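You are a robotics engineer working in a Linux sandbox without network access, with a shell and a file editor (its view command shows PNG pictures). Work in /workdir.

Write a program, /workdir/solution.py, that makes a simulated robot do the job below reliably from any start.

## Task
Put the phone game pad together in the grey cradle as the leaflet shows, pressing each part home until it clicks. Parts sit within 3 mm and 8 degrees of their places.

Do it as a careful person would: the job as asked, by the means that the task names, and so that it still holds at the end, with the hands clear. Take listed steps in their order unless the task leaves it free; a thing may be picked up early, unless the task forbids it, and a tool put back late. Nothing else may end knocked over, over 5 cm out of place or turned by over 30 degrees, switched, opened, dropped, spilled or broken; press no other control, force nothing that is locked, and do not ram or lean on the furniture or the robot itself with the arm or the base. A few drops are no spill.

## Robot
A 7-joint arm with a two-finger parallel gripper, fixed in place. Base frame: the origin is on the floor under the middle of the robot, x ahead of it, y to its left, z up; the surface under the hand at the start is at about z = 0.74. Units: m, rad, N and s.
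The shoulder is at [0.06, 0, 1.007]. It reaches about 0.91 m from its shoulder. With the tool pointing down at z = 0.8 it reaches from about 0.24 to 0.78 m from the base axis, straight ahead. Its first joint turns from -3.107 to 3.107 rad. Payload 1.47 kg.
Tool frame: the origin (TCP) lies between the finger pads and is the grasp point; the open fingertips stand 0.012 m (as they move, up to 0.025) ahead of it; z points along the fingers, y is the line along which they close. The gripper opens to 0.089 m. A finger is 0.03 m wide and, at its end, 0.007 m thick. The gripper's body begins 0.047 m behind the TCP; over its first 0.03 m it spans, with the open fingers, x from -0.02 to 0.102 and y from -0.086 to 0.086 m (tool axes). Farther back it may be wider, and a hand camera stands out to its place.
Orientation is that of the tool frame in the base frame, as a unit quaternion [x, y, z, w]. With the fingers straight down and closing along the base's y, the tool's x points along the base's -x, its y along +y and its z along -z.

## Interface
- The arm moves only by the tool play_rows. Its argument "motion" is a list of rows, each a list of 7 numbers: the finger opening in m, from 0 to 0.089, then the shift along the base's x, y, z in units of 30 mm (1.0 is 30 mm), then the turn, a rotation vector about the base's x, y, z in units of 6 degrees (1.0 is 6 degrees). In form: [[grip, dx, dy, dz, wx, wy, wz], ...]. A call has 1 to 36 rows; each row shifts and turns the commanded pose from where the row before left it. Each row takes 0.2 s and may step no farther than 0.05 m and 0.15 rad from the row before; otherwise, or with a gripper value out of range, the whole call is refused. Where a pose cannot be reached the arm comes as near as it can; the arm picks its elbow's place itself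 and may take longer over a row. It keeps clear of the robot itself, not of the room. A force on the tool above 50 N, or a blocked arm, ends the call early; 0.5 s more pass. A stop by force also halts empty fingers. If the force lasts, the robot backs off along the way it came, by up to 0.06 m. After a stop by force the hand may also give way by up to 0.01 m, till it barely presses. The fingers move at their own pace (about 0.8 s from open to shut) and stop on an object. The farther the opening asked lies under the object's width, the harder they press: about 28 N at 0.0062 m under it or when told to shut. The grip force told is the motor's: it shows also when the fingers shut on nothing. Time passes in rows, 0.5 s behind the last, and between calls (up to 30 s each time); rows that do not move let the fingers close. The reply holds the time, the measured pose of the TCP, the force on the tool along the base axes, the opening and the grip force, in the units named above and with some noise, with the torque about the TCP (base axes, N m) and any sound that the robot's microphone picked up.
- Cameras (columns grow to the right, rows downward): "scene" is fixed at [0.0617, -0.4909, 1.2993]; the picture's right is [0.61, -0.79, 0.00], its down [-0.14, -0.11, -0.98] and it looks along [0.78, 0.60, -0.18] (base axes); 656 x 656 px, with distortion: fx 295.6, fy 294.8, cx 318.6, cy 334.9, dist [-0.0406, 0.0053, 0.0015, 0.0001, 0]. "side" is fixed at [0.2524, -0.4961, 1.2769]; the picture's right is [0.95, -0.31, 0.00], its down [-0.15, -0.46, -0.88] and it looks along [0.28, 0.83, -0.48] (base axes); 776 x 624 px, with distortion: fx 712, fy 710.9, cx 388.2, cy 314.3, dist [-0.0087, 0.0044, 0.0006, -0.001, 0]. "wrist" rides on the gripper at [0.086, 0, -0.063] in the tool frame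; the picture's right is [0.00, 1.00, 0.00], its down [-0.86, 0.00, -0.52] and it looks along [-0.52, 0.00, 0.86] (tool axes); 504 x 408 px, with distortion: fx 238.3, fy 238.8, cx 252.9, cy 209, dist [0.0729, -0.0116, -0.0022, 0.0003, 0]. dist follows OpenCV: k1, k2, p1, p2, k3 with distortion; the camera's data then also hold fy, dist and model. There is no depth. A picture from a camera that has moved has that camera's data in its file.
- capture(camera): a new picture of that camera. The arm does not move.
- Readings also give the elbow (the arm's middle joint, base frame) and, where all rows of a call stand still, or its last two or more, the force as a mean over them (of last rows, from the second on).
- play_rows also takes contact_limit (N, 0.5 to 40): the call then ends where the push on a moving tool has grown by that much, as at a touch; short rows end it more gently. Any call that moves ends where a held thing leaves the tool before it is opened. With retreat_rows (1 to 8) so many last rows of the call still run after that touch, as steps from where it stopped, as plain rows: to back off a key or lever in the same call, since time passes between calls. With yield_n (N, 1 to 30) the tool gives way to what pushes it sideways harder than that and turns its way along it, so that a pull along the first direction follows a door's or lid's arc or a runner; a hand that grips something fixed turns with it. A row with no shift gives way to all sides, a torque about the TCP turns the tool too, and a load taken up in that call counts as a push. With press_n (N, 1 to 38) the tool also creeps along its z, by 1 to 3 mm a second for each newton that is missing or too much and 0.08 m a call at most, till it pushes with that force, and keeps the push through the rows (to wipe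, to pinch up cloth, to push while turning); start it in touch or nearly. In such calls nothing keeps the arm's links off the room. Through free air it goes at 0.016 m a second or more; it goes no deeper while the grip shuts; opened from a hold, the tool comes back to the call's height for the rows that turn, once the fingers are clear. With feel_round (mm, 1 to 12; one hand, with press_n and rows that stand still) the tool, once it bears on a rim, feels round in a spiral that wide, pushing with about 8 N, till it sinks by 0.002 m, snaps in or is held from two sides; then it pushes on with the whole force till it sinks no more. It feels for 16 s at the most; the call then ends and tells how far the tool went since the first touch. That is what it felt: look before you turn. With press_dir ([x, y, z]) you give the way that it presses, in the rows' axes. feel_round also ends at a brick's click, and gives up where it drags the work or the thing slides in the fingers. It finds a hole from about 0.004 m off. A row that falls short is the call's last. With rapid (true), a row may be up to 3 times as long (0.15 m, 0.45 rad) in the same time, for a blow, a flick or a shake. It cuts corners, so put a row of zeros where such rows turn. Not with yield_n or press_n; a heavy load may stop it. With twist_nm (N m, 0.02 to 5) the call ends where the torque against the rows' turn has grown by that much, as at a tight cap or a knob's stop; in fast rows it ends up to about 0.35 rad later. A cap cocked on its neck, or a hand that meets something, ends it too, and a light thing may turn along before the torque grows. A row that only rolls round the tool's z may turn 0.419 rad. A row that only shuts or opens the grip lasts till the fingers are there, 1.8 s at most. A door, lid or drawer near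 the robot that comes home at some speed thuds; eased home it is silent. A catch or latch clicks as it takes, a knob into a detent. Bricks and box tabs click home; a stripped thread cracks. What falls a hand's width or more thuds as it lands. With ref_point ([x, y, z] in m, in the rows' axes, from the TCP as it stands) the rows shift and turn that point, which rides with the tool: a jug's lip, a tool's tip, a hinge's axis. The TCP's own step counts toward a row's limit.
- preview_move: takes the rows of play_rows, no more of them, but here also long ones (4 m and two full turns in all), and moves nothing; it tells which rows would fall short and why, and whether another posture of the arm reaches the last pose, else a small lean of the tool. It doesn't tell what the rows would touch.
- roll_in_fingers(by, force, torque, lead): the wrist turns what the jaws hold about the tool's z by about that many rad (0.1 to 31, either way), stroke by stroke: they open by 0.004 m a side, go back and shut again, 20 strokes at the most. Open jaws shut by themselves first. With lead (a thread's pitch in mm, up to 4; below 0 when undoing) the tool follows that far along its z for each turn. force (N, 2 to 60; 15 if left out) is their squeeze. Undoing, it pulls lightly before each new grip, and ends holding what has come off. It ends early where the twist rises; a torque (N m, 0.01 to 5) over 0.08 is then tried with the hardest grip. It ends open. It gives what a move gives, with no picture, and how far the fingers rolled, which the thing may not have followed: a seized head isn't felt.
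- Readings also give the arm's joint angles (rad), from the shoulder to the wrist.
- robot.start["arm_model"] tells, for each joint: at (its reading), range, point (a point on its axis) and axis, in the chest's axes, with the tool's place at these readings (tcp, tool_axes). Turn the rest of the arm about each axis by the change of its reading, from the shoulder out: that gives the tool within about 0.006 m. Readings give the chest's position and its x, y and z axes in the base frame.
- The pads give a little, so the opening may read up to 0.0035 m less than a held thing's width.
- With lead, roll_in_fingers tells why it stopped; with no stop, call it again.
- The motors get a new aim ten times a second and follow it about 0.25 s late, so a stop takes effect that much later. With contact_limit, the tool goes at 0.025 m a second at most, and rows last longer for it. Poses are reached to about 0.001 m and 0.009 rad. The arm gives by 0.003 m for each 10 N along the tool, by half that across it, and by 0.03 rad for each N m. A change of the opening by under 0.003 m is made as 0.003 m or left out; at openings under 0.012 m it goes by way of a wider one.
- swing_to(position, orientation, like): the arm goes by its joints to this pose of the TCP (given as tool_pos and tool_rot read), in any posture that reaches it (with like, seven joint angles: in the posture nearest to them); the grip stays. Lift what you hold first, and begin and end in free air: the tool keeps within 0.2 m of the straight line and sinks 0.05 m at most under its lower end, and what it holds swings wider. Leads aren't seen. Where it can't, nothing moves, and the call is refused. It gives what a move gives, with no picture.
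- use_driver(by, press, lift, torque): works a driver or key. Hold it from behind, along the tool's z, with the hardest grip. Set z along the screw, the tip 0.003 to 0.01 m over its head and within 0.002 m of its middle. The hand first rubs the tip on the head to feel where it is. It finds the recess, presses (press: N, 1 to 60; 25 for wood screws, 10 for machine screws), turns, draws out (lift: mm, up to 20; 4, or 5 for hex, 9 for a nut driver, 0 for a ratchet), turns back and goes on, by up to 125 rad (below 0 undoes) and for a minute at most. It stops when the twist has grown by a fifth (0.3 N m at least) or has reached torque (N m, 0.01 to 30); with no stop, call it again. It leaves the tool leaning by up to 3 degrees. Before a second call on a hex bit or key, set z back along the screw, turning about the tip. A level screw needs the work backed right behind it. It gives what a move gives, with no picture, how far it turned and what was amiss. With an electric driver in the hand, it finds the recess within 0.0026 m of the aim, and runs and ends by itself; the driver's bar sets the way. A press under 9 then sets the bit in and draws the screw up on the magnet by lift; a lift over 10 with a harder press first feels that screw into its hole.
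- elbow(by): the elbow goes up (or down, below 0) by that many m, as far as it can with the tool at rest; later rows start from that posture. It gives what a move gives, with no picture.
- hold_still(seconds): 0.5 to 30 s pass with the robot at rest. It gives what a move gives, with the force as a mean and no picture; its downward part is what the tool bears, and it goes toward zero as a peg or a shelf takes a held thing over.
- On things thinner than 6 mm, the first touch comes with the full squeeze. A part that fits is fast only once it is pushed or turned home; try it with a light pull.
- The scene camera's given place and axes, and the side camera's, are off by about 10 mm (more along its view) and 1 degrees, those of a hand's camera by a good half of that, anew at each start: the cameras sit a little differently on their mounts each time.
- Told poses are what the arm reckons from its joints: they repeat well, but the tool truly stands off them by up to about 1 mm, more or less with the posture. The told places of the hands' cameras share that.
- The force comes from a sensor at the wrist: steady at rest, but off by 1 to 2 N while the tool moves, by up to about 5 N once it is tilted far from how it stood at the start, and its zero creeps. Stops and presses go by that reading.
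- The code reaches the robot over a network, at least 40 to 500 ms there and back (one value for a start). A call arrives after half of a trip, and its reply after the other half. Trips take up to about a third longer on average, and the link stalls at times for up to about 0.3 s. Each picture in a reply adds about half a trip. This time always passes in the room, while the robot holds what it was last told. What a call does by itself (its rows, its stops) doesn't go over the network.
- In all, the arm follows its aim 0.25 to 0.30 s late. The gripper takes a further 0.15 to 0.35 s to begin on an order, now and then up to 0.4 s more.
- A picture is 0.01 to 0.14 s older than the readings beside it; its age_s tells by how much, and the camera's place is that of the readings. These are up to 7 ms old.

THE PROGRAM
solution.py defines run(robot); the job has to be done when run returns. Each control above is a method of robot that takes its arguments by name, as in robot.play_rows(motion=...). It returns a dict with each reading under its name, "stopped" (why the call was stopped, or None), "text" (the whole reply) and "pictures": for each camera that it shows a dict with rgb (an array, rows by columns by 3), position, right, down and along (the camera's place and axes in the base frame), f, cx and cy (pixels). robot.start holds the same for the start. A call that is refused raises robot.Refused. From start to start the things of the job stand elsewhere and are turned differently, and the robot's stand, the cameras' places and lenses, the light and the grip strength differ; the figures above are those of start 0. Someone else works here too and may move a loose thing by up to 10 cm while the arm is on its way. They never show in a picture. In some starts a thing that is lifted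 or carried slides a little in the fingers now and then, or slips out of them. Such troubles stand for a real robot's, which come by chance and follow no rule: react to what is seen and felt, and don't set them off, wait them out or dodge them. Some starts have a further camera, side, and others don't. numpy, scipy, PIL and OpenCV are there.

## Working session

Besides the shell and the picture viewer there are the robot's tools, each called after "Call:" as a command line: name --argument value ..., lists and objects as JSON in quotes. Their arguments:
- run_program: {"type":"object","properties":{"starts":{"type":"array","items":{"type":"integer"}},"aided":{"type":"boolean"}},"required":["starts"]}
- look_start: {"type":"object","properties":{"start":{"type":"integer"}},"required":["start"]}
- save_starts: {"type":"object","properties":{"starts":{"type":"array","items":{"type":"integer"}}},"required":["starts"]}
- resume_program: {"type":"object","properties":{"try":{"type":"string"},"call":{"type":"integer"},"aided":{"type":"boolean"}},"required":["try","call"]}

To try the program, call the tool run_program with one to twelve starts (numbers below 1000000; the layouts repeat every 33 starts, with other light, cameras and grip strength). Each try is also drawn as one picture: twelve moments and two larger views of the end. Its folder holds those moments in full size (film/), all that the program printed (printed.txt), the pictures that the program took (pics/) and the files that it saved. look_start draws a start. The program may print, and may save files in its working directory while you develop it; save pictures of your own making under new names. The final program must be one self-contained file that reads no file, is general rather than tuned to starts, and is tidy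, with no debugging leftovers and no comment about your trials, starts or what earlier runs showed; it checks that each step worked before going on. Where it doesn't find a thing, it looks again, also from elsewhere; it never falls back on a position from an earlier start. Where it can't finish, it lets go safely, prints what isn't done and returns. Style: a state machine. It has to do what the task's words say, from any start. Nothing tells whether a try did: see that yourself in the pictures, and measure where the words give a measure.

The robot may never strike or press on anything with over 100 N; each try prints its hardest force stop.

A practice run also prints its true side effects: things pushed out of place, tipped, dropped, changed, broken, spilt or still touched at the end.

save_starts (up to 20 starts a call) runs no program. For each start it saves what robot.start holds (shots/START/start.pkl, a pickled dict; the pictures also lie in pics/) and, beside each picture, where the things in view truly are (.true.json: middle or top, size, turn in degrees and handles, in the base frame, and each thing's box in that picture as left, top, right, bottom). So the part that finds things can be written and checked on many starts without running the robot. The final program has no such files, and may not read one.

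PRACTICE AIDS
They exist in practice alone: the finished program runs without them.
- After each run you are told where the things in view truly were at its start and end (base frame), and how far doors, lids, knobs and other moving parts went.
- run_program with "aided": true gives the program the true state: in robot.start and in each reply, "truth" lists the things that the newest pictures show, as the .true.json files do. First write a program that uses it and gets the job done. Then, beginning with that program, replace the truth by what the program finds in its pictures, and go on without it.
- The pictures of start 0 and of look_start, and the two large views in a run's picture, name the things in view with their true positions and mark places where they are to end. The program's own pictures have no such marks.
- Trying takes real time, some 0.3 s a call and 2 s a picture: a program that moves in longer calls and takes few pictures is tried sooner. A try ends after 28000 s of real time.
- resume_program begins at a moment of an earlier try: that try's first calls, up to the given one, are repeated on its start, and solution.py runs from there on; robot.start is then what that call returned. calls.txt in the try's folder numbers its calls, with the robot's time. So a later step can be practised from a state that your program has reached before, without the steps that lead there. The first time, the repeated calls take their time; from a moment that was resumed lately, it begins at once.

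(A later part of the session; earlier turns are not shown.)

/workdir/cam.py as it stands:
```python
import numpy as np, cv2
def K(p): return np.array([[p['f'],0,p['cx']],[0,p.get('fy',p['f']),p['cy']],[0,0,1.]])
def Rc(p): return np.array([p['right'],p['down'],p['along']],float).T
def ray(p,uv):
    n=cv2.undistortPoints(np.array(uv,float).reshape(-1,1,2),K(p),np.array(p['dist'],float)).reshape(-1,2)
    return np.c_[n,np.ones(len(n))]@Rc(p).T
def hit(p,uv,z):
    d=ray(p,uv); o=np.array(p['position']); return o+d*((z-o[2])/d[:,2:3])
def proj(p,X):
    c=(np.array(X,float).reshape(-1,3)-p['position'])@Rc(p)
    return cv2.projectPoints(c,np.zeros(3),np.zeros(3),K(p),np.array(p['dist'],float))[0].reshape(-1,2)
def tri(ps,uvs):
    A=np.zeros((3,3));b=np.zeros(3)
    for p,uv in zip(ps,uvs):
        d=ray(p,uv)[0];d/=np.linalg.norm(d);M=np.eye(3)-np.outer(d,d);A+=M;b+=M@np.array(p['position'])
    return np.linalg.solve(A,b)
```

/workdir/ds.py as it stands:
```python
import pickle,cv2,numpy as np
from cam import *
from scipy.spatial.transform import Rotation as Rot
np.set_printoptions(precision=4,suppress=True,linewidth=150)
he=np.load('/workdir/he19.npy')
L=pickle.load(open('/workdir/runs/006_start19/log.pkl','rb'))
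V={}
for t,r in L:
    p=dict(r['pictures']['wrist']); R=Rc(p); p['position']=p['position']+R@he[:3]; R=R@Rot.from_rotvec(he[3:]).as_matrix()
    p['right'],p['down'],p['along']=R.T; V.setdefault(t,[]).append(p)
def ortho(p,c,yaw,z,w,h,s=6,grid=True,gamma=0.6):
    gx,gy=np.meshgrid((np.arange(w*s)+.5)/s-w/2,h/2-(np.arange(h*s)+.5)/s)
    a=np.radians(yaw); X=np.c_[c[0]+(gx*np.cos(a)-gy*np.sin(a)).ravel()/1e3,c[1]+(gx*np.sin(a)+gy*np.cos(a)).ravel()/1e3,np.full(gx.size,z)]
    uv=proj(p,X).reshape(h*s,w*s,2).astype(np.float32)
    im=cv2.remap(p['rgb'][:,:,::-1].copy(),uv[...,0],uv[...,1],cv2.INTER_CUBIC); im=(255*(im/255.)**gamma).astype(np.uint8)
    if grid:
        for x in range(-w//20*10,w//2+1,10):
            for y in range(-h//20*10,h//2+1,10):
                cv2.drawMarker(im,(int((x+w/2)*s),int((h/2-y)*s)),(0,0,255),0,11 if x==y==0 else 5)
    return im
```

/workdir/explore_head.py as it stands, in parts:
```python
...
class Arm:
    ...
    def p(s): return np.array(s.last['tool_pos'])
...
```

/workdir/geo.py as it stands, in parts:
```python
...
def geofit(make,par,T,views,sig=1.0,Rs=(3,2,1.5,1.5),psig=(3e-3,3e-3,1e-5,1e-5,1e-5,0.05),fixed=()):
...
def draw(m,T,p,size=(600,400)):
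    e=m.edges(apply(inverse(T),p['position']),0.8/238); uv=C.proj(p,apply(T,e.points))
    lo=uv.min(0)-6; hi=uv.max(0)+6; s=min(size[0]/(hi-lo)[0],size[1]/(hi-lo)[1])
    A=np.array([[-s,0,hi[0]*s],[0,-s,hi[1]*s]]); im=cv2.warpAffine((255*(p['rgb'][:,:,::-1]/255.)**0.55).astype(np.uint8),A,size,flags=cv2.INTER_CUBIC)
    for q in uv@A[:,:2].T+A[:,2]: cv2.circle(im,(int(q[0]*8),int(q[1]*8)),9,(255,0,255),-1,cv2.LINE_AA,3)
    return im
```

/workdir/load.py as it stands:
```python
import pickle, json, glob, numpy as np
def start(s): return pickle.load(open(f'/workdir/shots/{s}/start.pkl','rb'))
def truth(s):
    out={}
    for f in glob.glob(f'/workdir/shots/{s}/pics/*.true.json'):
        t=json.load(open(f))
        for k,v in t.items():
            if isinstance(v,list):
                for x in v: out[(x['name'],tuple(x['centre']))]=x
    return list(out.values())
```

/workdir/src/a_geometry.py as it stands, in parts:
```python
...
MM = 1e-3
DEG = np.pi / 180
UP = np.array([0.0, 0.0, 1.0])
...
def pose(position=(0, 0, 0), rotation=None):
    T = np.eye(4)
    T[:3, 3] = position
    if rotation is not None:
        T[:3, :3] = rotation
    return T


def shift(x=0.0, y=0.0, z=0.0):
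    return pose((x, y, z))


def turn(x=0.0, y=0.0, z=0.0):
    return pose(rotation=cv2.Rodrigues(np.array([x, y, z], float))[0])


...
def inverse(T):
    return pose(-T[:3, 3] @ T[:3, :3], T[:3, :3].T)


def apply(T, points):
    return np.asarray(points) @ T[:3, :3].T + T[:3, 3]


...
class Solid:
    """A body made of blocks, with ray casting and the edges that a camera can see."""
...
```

View /workdir/v/a.png

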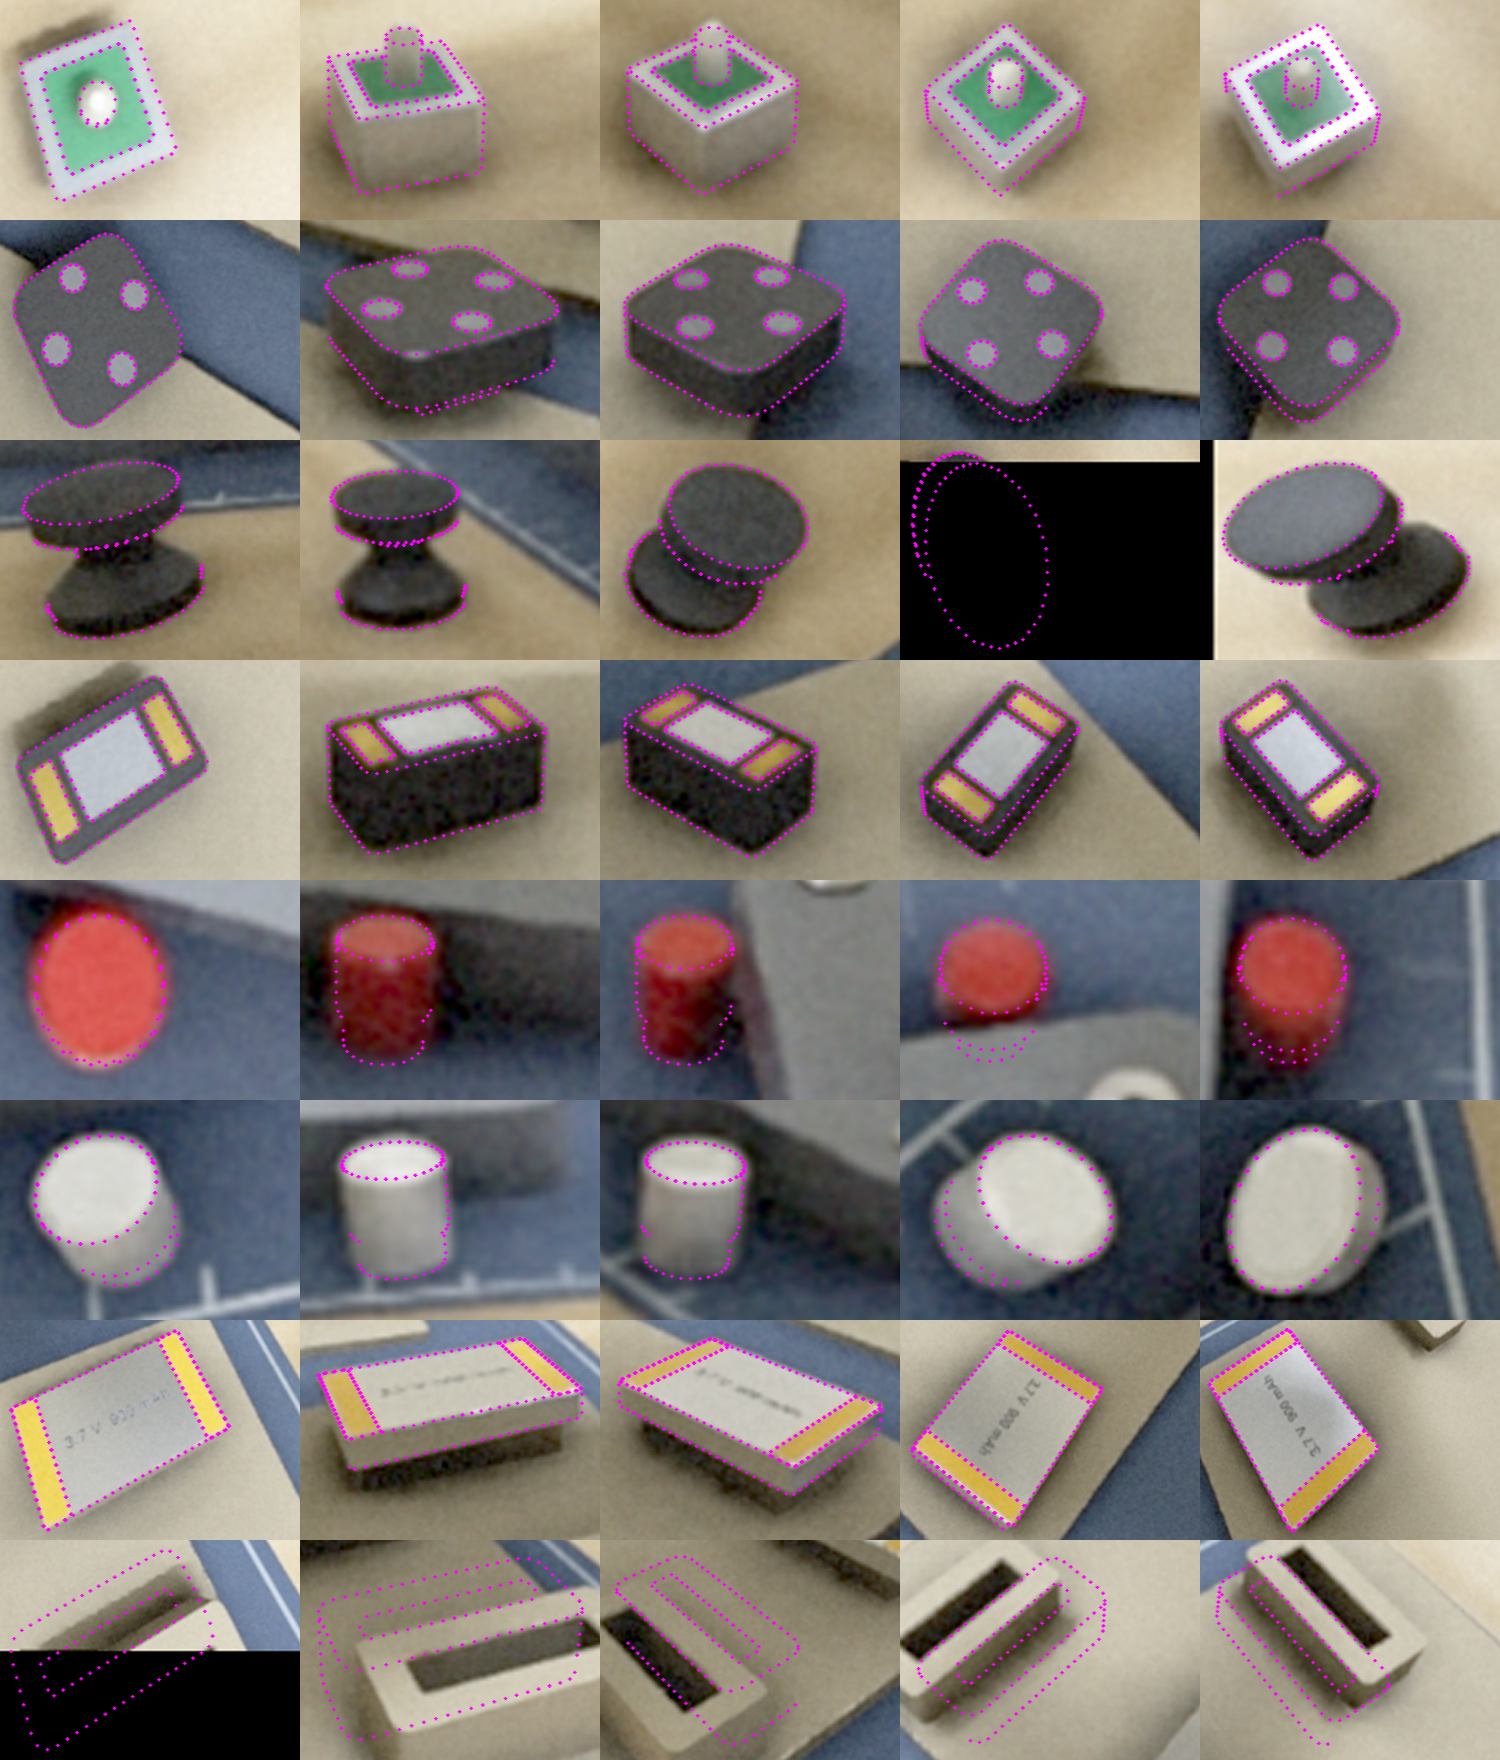

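View /workdir/v/b.png

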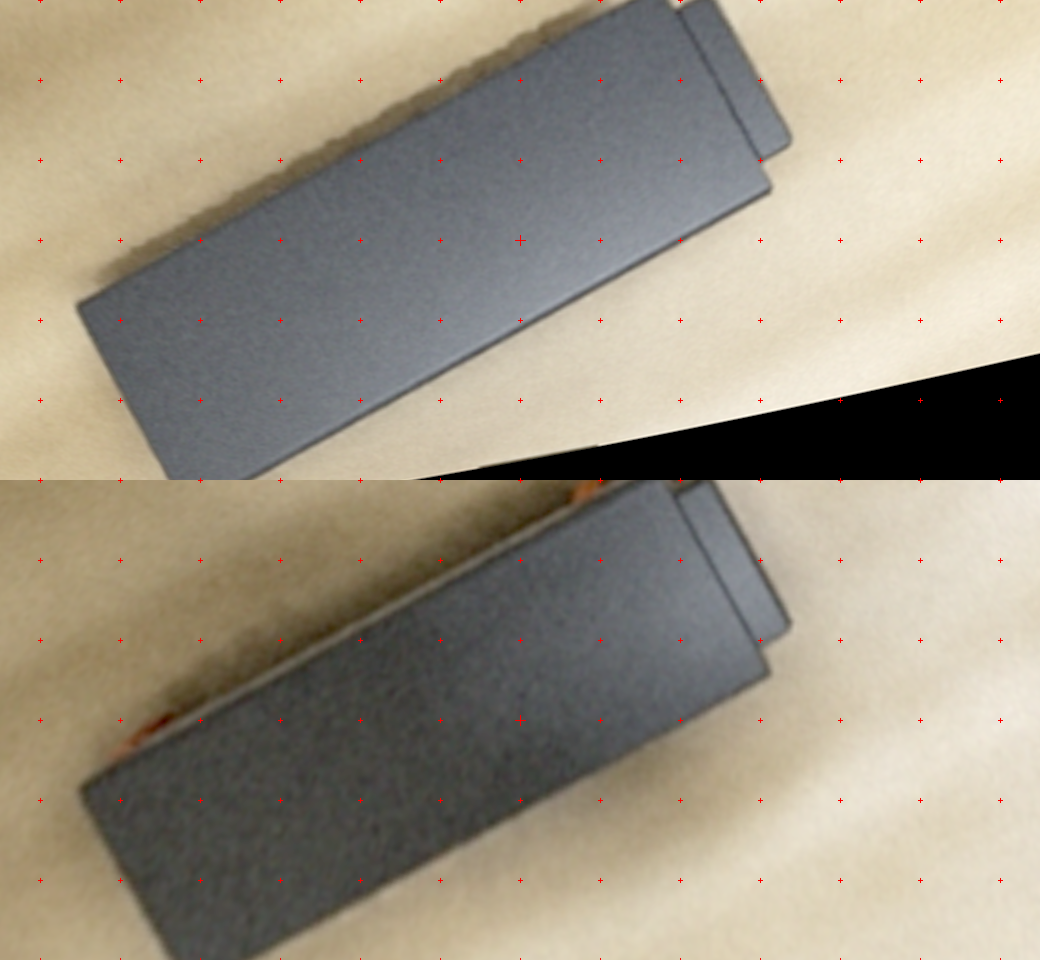

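```bash
cd /workdir; cat > g3.py <<'E'
from geo import *
B=Block; a=[]
def go(make,par,T,views,**k):
    m,T,dv=geofit(make,par,T,views,**k); a.append(np.hstack([draw(m,shift(*d)@T,p,(360,240)) for p,d in list(zip(views,dv))[:5]])); return T
def holder(w,l,h,cr,sw,sl): return Solid(B((w,l),(0,h),'card',corner=cr),B((sw,sl),(0,h),'',cut=True))
Th=go(holder,dict(w=40,l=18,h=14,cr=2,sw=30,sl=7),shift(0.513,-0.383,0.744)@turn(z=-90*DEG),V['holder'],Rs=(8,6,4,3,2,1.5),psig=(8e-3,8e-3,1e-5,1e-5,1e-5,.05))
def clip(tw,tt,th,w,t,L,jd,j0,j1,j2,j3,jw): return Solid(B((tw,tt),(0,th),'black'),B((w,t),(th,L),'black'),B((jw,jd),(j0,j1),'orange',at=(0,-t/2-jd/2)),B((jw,jd),(j2,j3),'orange',at=(0,-t/2-jd/2)))
# standing frame: z along clip from tongue, -y jaws. lying: y up, z = -(dir of tongue)
d=np.array([np.cos(-91.5*DEG),np.sin(-91.5*DEG),0])
from ds import ortho
c=np.array([0.365,-0.2,0.753])+np.array([np.cos(-120*DEG),np.sin(-120*DEG),0])*0.029+np.array([np.cos(-30*DEG),np.sin(-30*DEG),0])*0.0215
T=pose(c,np.c_[np.cross(UP,-d),UP,-d])
T=go(clip,dict(tw=21,tt=6,th=4.5,w=28,t=6.5,L=86,jd=10,j0=12,j1=16,j2=82,j3=86,jw=28),T,V['clip'],Rs=(6,4,3,2,1.5),psig=(3e-3,1e-3,3e-3,0.02,.05,1e-5))
print(T)
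cv2.imwrite('v/a.png',np.vstack(a))
E
python3 g3.py
```

```text
{'w': 39.38, 'l': 18.76, 'h': 16.13, 'cr': 0.35, 'sw': 32.33, 'sl': 7.15} pos [ 0.5121 -0.3832  0.744 ] yaw -90.64 med 0.26 dv 0.00012
{'tw': 21.96, 'tt': 5.29, 'th': 5.17, 'w': 29.61, 't': 5.75, 'L': 87.79, 'jd': 11.57, 'j0': 14.06, 'j1': 14.09, 'j2': 83.71, 'j3': 83.96, 'jw': 29.14} pos [ 0.3691 -0.2357  0.7544] yaw 178.9 med 0.17 dv 0.00012
[[-0.9998  0.      0.0192  0.3691]
 [ 0.0192  0.      0.9998 -0.2357]
 [ 0.      1.     -0.      0.7544]
 [ 0.      0.      0.      1.    ]]
```

View /workdir/v/a.png

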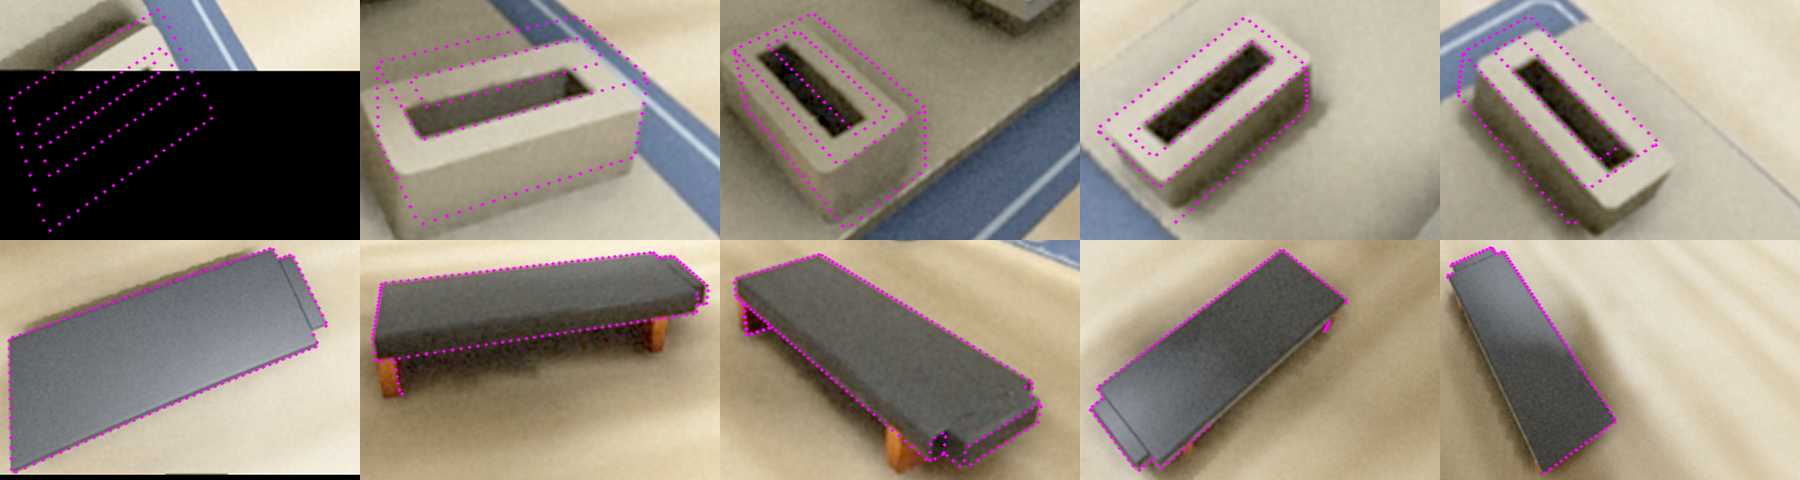

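```bash
cd /workdir
python3 - <<'E'
from load import *; from cam import *; import cv2
def ortho(p,s=0.004):
    gx,gy=np.meshgrid(np.arange(-0.2,1.05,s),np.arange(-0.9,0.9,s),indexing='ij')
    X=np.c_[gx.ravel(),gy.ravel(),np.full(gx.size,0.748)]
    c=(X-p['position'])@Rc(p); uv=proj(p,X); uv[(c[:,2]<0.05)|(np.hypot(c[:,0],c[:,1])>1.7*c[:,2])]=-5
    uv=uv.reshape(*gx.shape,2).astype(np.float32)
    return cv2.remap(p['rgb'][:,:,::-1].copy(),uv[...,0],uv[...,1],cv2.INTER_LINEAR)[::-1,::-1]
rows=[]
for ss in ((0,8),(16,21),(22,27),(30,32)):
    rows.append(np.hstack([ortho(start(s)['pictures'][c]) for s in ss for c in('scene','side')]))
cv2.imwrite('v/a.png',np.vstack(rows))
E
```

```text
(no output)
```

View /workdir/v/a.png

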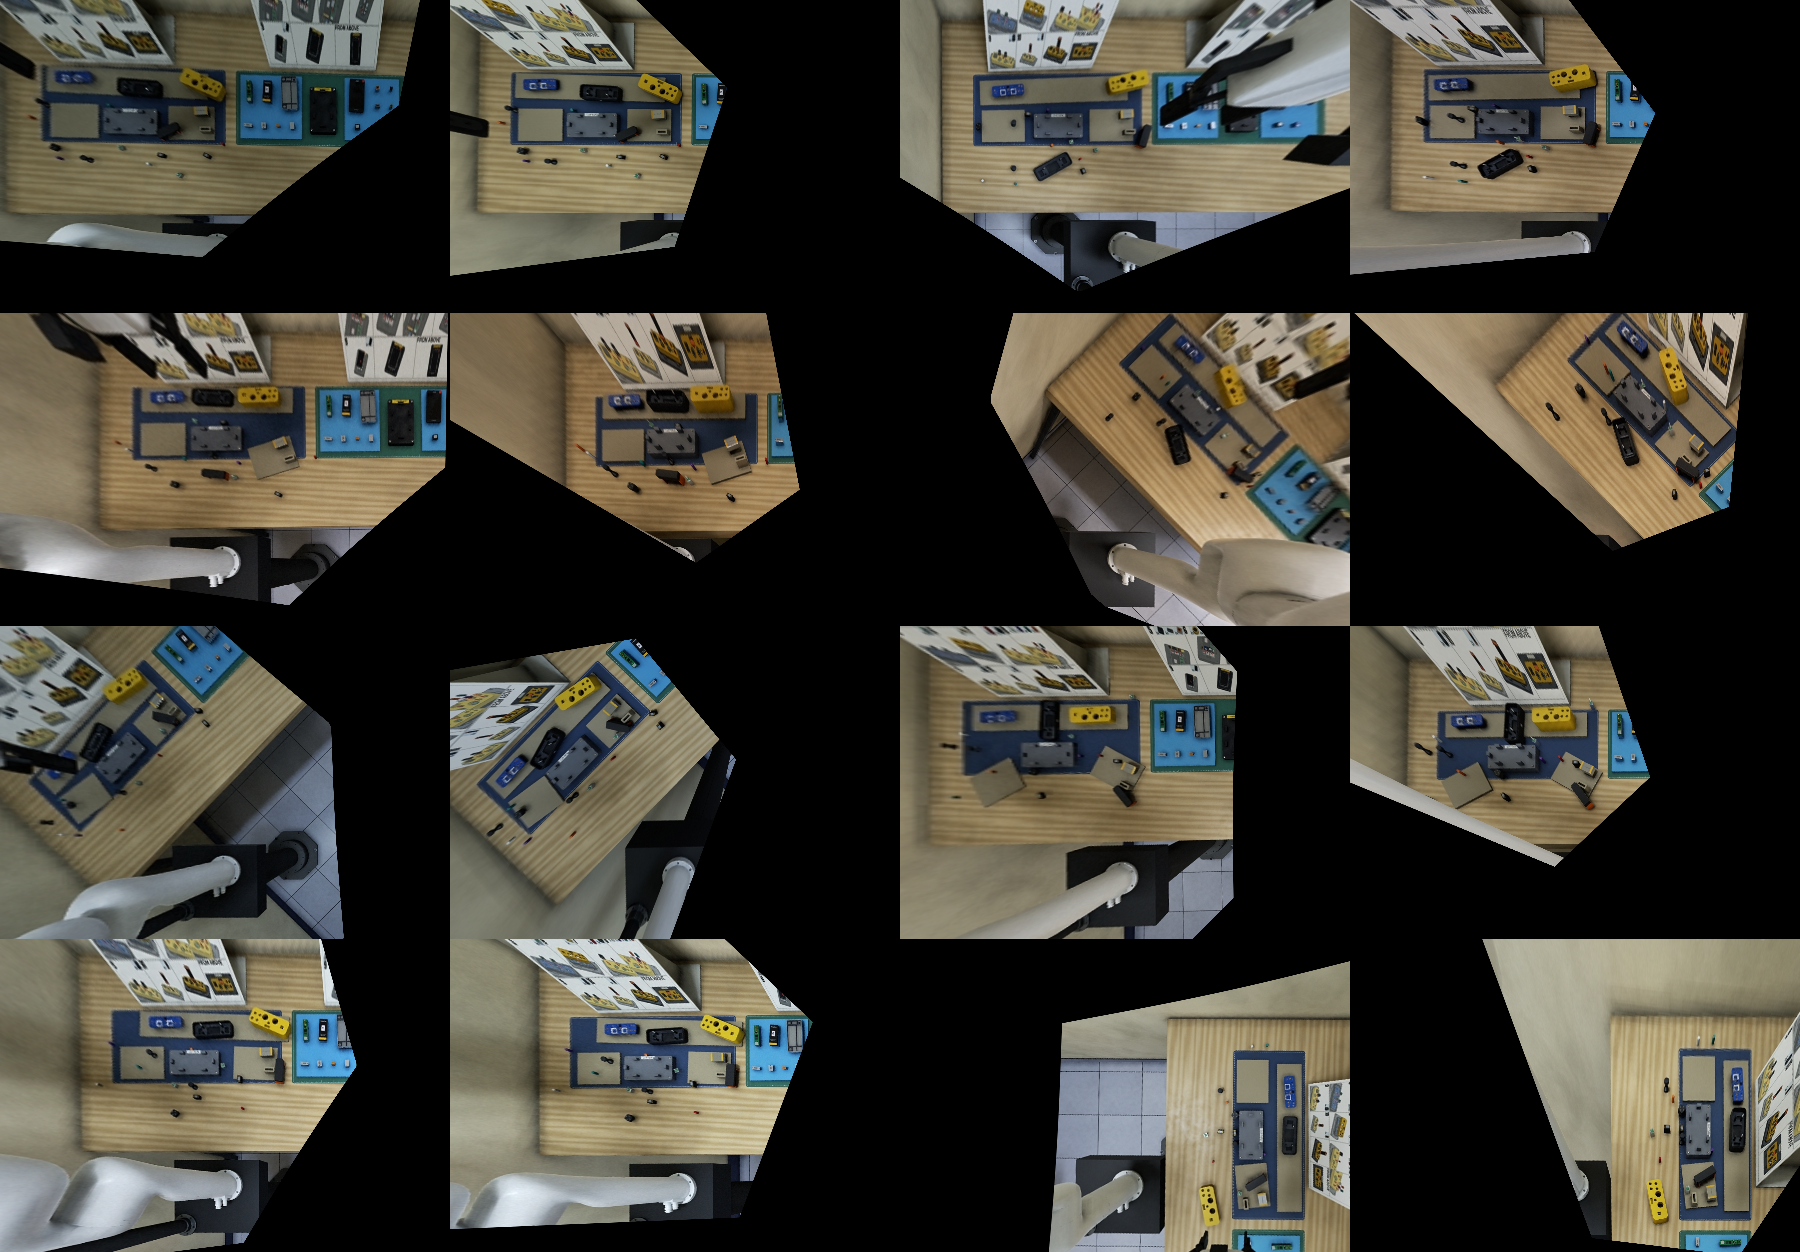

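```bash
cd /workdir; cat > g4.py <<'E'
from geo import *
from load import *
from ds import L
def ov(p,T,polys,box,s):
    x0,y0,x1,y1=box
    im=cv2.resize((255*(p['rgb'][y0:y1,x0:x1,::-1]/255.)**0.5).astype(np.uint8),None,fx=s,fy=s,interpolation=cv2.INTER_CUBIC)
    for P in polys:
        uv=(C.proj(p,apply(T,np.array(P)*MM))+0.5-(x0,y0))*s
        cv2.polylines(im,[uv.astype(np.int32)],True,(255,0,255),1)
    return im
def fingers(w):
    tip=12-42.039+np.sqrt(55**2-(35.465-(88.9-w)/2)**2); out=[]
    for s in(-1,1):
        for x in(-15,15): out.append([(x,s*(w/2+y),tip-d) for y,d in((0,0),(7,0),(7,38),(0,38))])
    return out
body=[[(x,y,z) for x,y in((-37.5,-37.5),(37.5,-37.5),(37.5,37.5),(-37.5,37.5))] for z in(-150,)]+[[(x,y,-47) for x,y in((-20,-50),(20,-50),(20,50),(-20,50))]]+[[(0,0,-250),(0,0,0)],[(86,0,-63),(86,0,-47),(102,0,-47)],[(-60,0,-105),(-60,0,-150),(-37,0,-150)]]
ims=[]
for s in (0,1,16,15):
    d=start(s); p=d['pictures']['side']; T=pose(d['tool_pos'],Rotation.from_quat(d['tool_rot']).as_matrix())
    u,v=C.proj(p,T[:3,3])[0].astype(int); x0=max(0,u-140);y0=max(0,v-230)
    ims.append(ov(p,T,fingers(88.7)+body,(x0,y0,x0+260,y0+260),1.8))
a=np.hstack(ims); ims=[]
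for t,r in L:
    if t in('g0.089','g0.04','g0.012'):
        p=V[t][0]; q=r['pictures']['wrist']
        Rt=np.array([[0,-0.8556,-0.5177],[1,0,0],[0,-0.5177,0.8556]]); T=pose(q['position'],C.Rc(q))@inverse(pose((0.086,0,-0.063),Rt))
        ims.append(ov(p,T,fingers(min(88.7,float(t[1:])*1000)),(0,220,312,408),2))
b=np.hstack(ims)
cv2.imwrite('v/a.png',np.vstack([a,b]))
E
python3 g4.py
```

```text
(no output)
```

View /workdir/v/a.png

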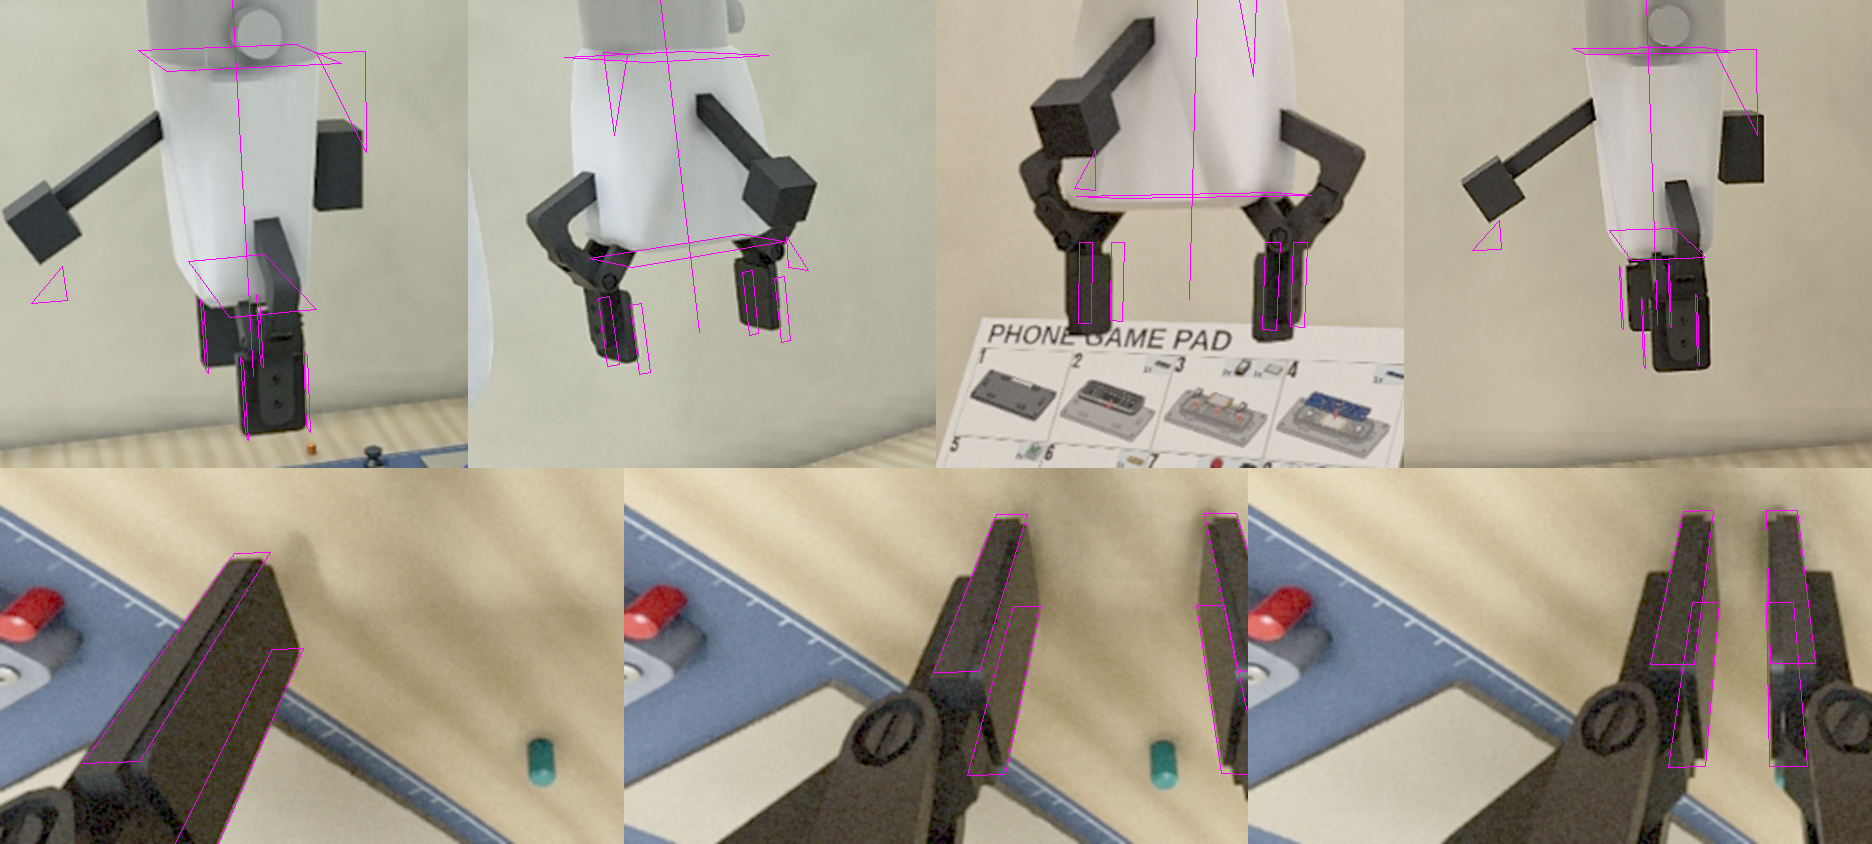

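```bash
cd /workdir; cat > g3.py <<'E'
from geo import *
B=Block; a=[]
def go(make,par,T,views,**k):
    m,T,dv=geofit(make,par,T,views,**k); a.append(np.hstack([draw(m,shift(*d)@T,p,(400,240)) for p,d in list(zip(views,dv))[-4:]])); return T
def holder(w,l,h,cr,sw,sl): return Solid(B((w,l),(0,h),'card',corner=cr),B((sw,sl),(0,h),'',cut=True))
# slot centre by dark blob
uv=[]
for p in V['holder'][1:]:
    u=C.proj(p,[0.512,-0.383,0.757])[0].astype(int); g=p['rgb'].astype(float).mean(2)
    n,lab,st,cen=cv2.connectedComponentsWithStats((g<0.5*np.median(g[max(0,u[1]-30):u[1]+30,u[0]-30:u[0]+30])).astype(np.uint8))
    k=min([i for i in range(1,n) if st[i,4]>150],key=lambda i:np.linalg.norm(cen[i]-u)); uv.append(cen[k])
c=C.tri(V['holder'][1:],[[x] for x in uv]); print(c)
Th=go(holder,dict(w=42,l=18,h=(c[2]-.744)*1000,cr=2,sw=31,sl=7),shift(c[0],c[1],0.744)@turn(z=-90*DEG),V['holder'][1:],Rs=(4,3,2,1.5),psig=(8e-3,8e-3,1e-5,1e-5,1e-5,.05))
def clip(tw,tt,th,w,t,L,jd,j0,j1,jt,jw): return Solid(B((tw,th),(jd+t/2-tt/2,jd+t/2+tt/2),'black',at=(0,th/2)),B((w,L-th),(jd,jd+t),'black',at=(0,(L+th)/2)),B((jw,jt),(0,jd),'orange',at=(0,j0)),B((jw,jt),(0,jd),'orange',at=(0,j1)))
T=go(clip,dict(tw=22,tt=5.3,th=5.1,w=29.6,t=5.8,L=87.8,jd=11.5,j0=15.5,j1=85.8,jt=4,jw=29.6),shift(0.3691,-0.2357,0.74)@turn(z=-1.1*DEG),V['clip'],Rs=(3,2,1.5),psig=(3e-3,3e-3,1e-5,1e-5,1e-5,.05))
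cv2.imwrite('v/a.png',np.vstack(a))
E
python3 g3.py
```

```text
[ 0.5099 -0.3798  0.7558]
{'w': 42.0, 'l': 19.21, 'h': 12.97, 'cr': 2.14, 'sw': 30.37, 'sl': 7.43} pos [ 0.51   -0.3799  0.744 ] yaw -90.55 med 0.2 dv 0.00015
{'tw': 21.91, 'tt': 5.27, 'th': 5.21, 'w': 29.61, 't': 5.77, 'L': 87.84, 'jd': 11.51, 'j0': 16.1, 'j1': 85.78, 'jt': 4.39, 'jw': 28.53} pos [ 0.3692 -0.2358  0.74  ] yaw -1.05 med 0.17 dv 0.00019
```

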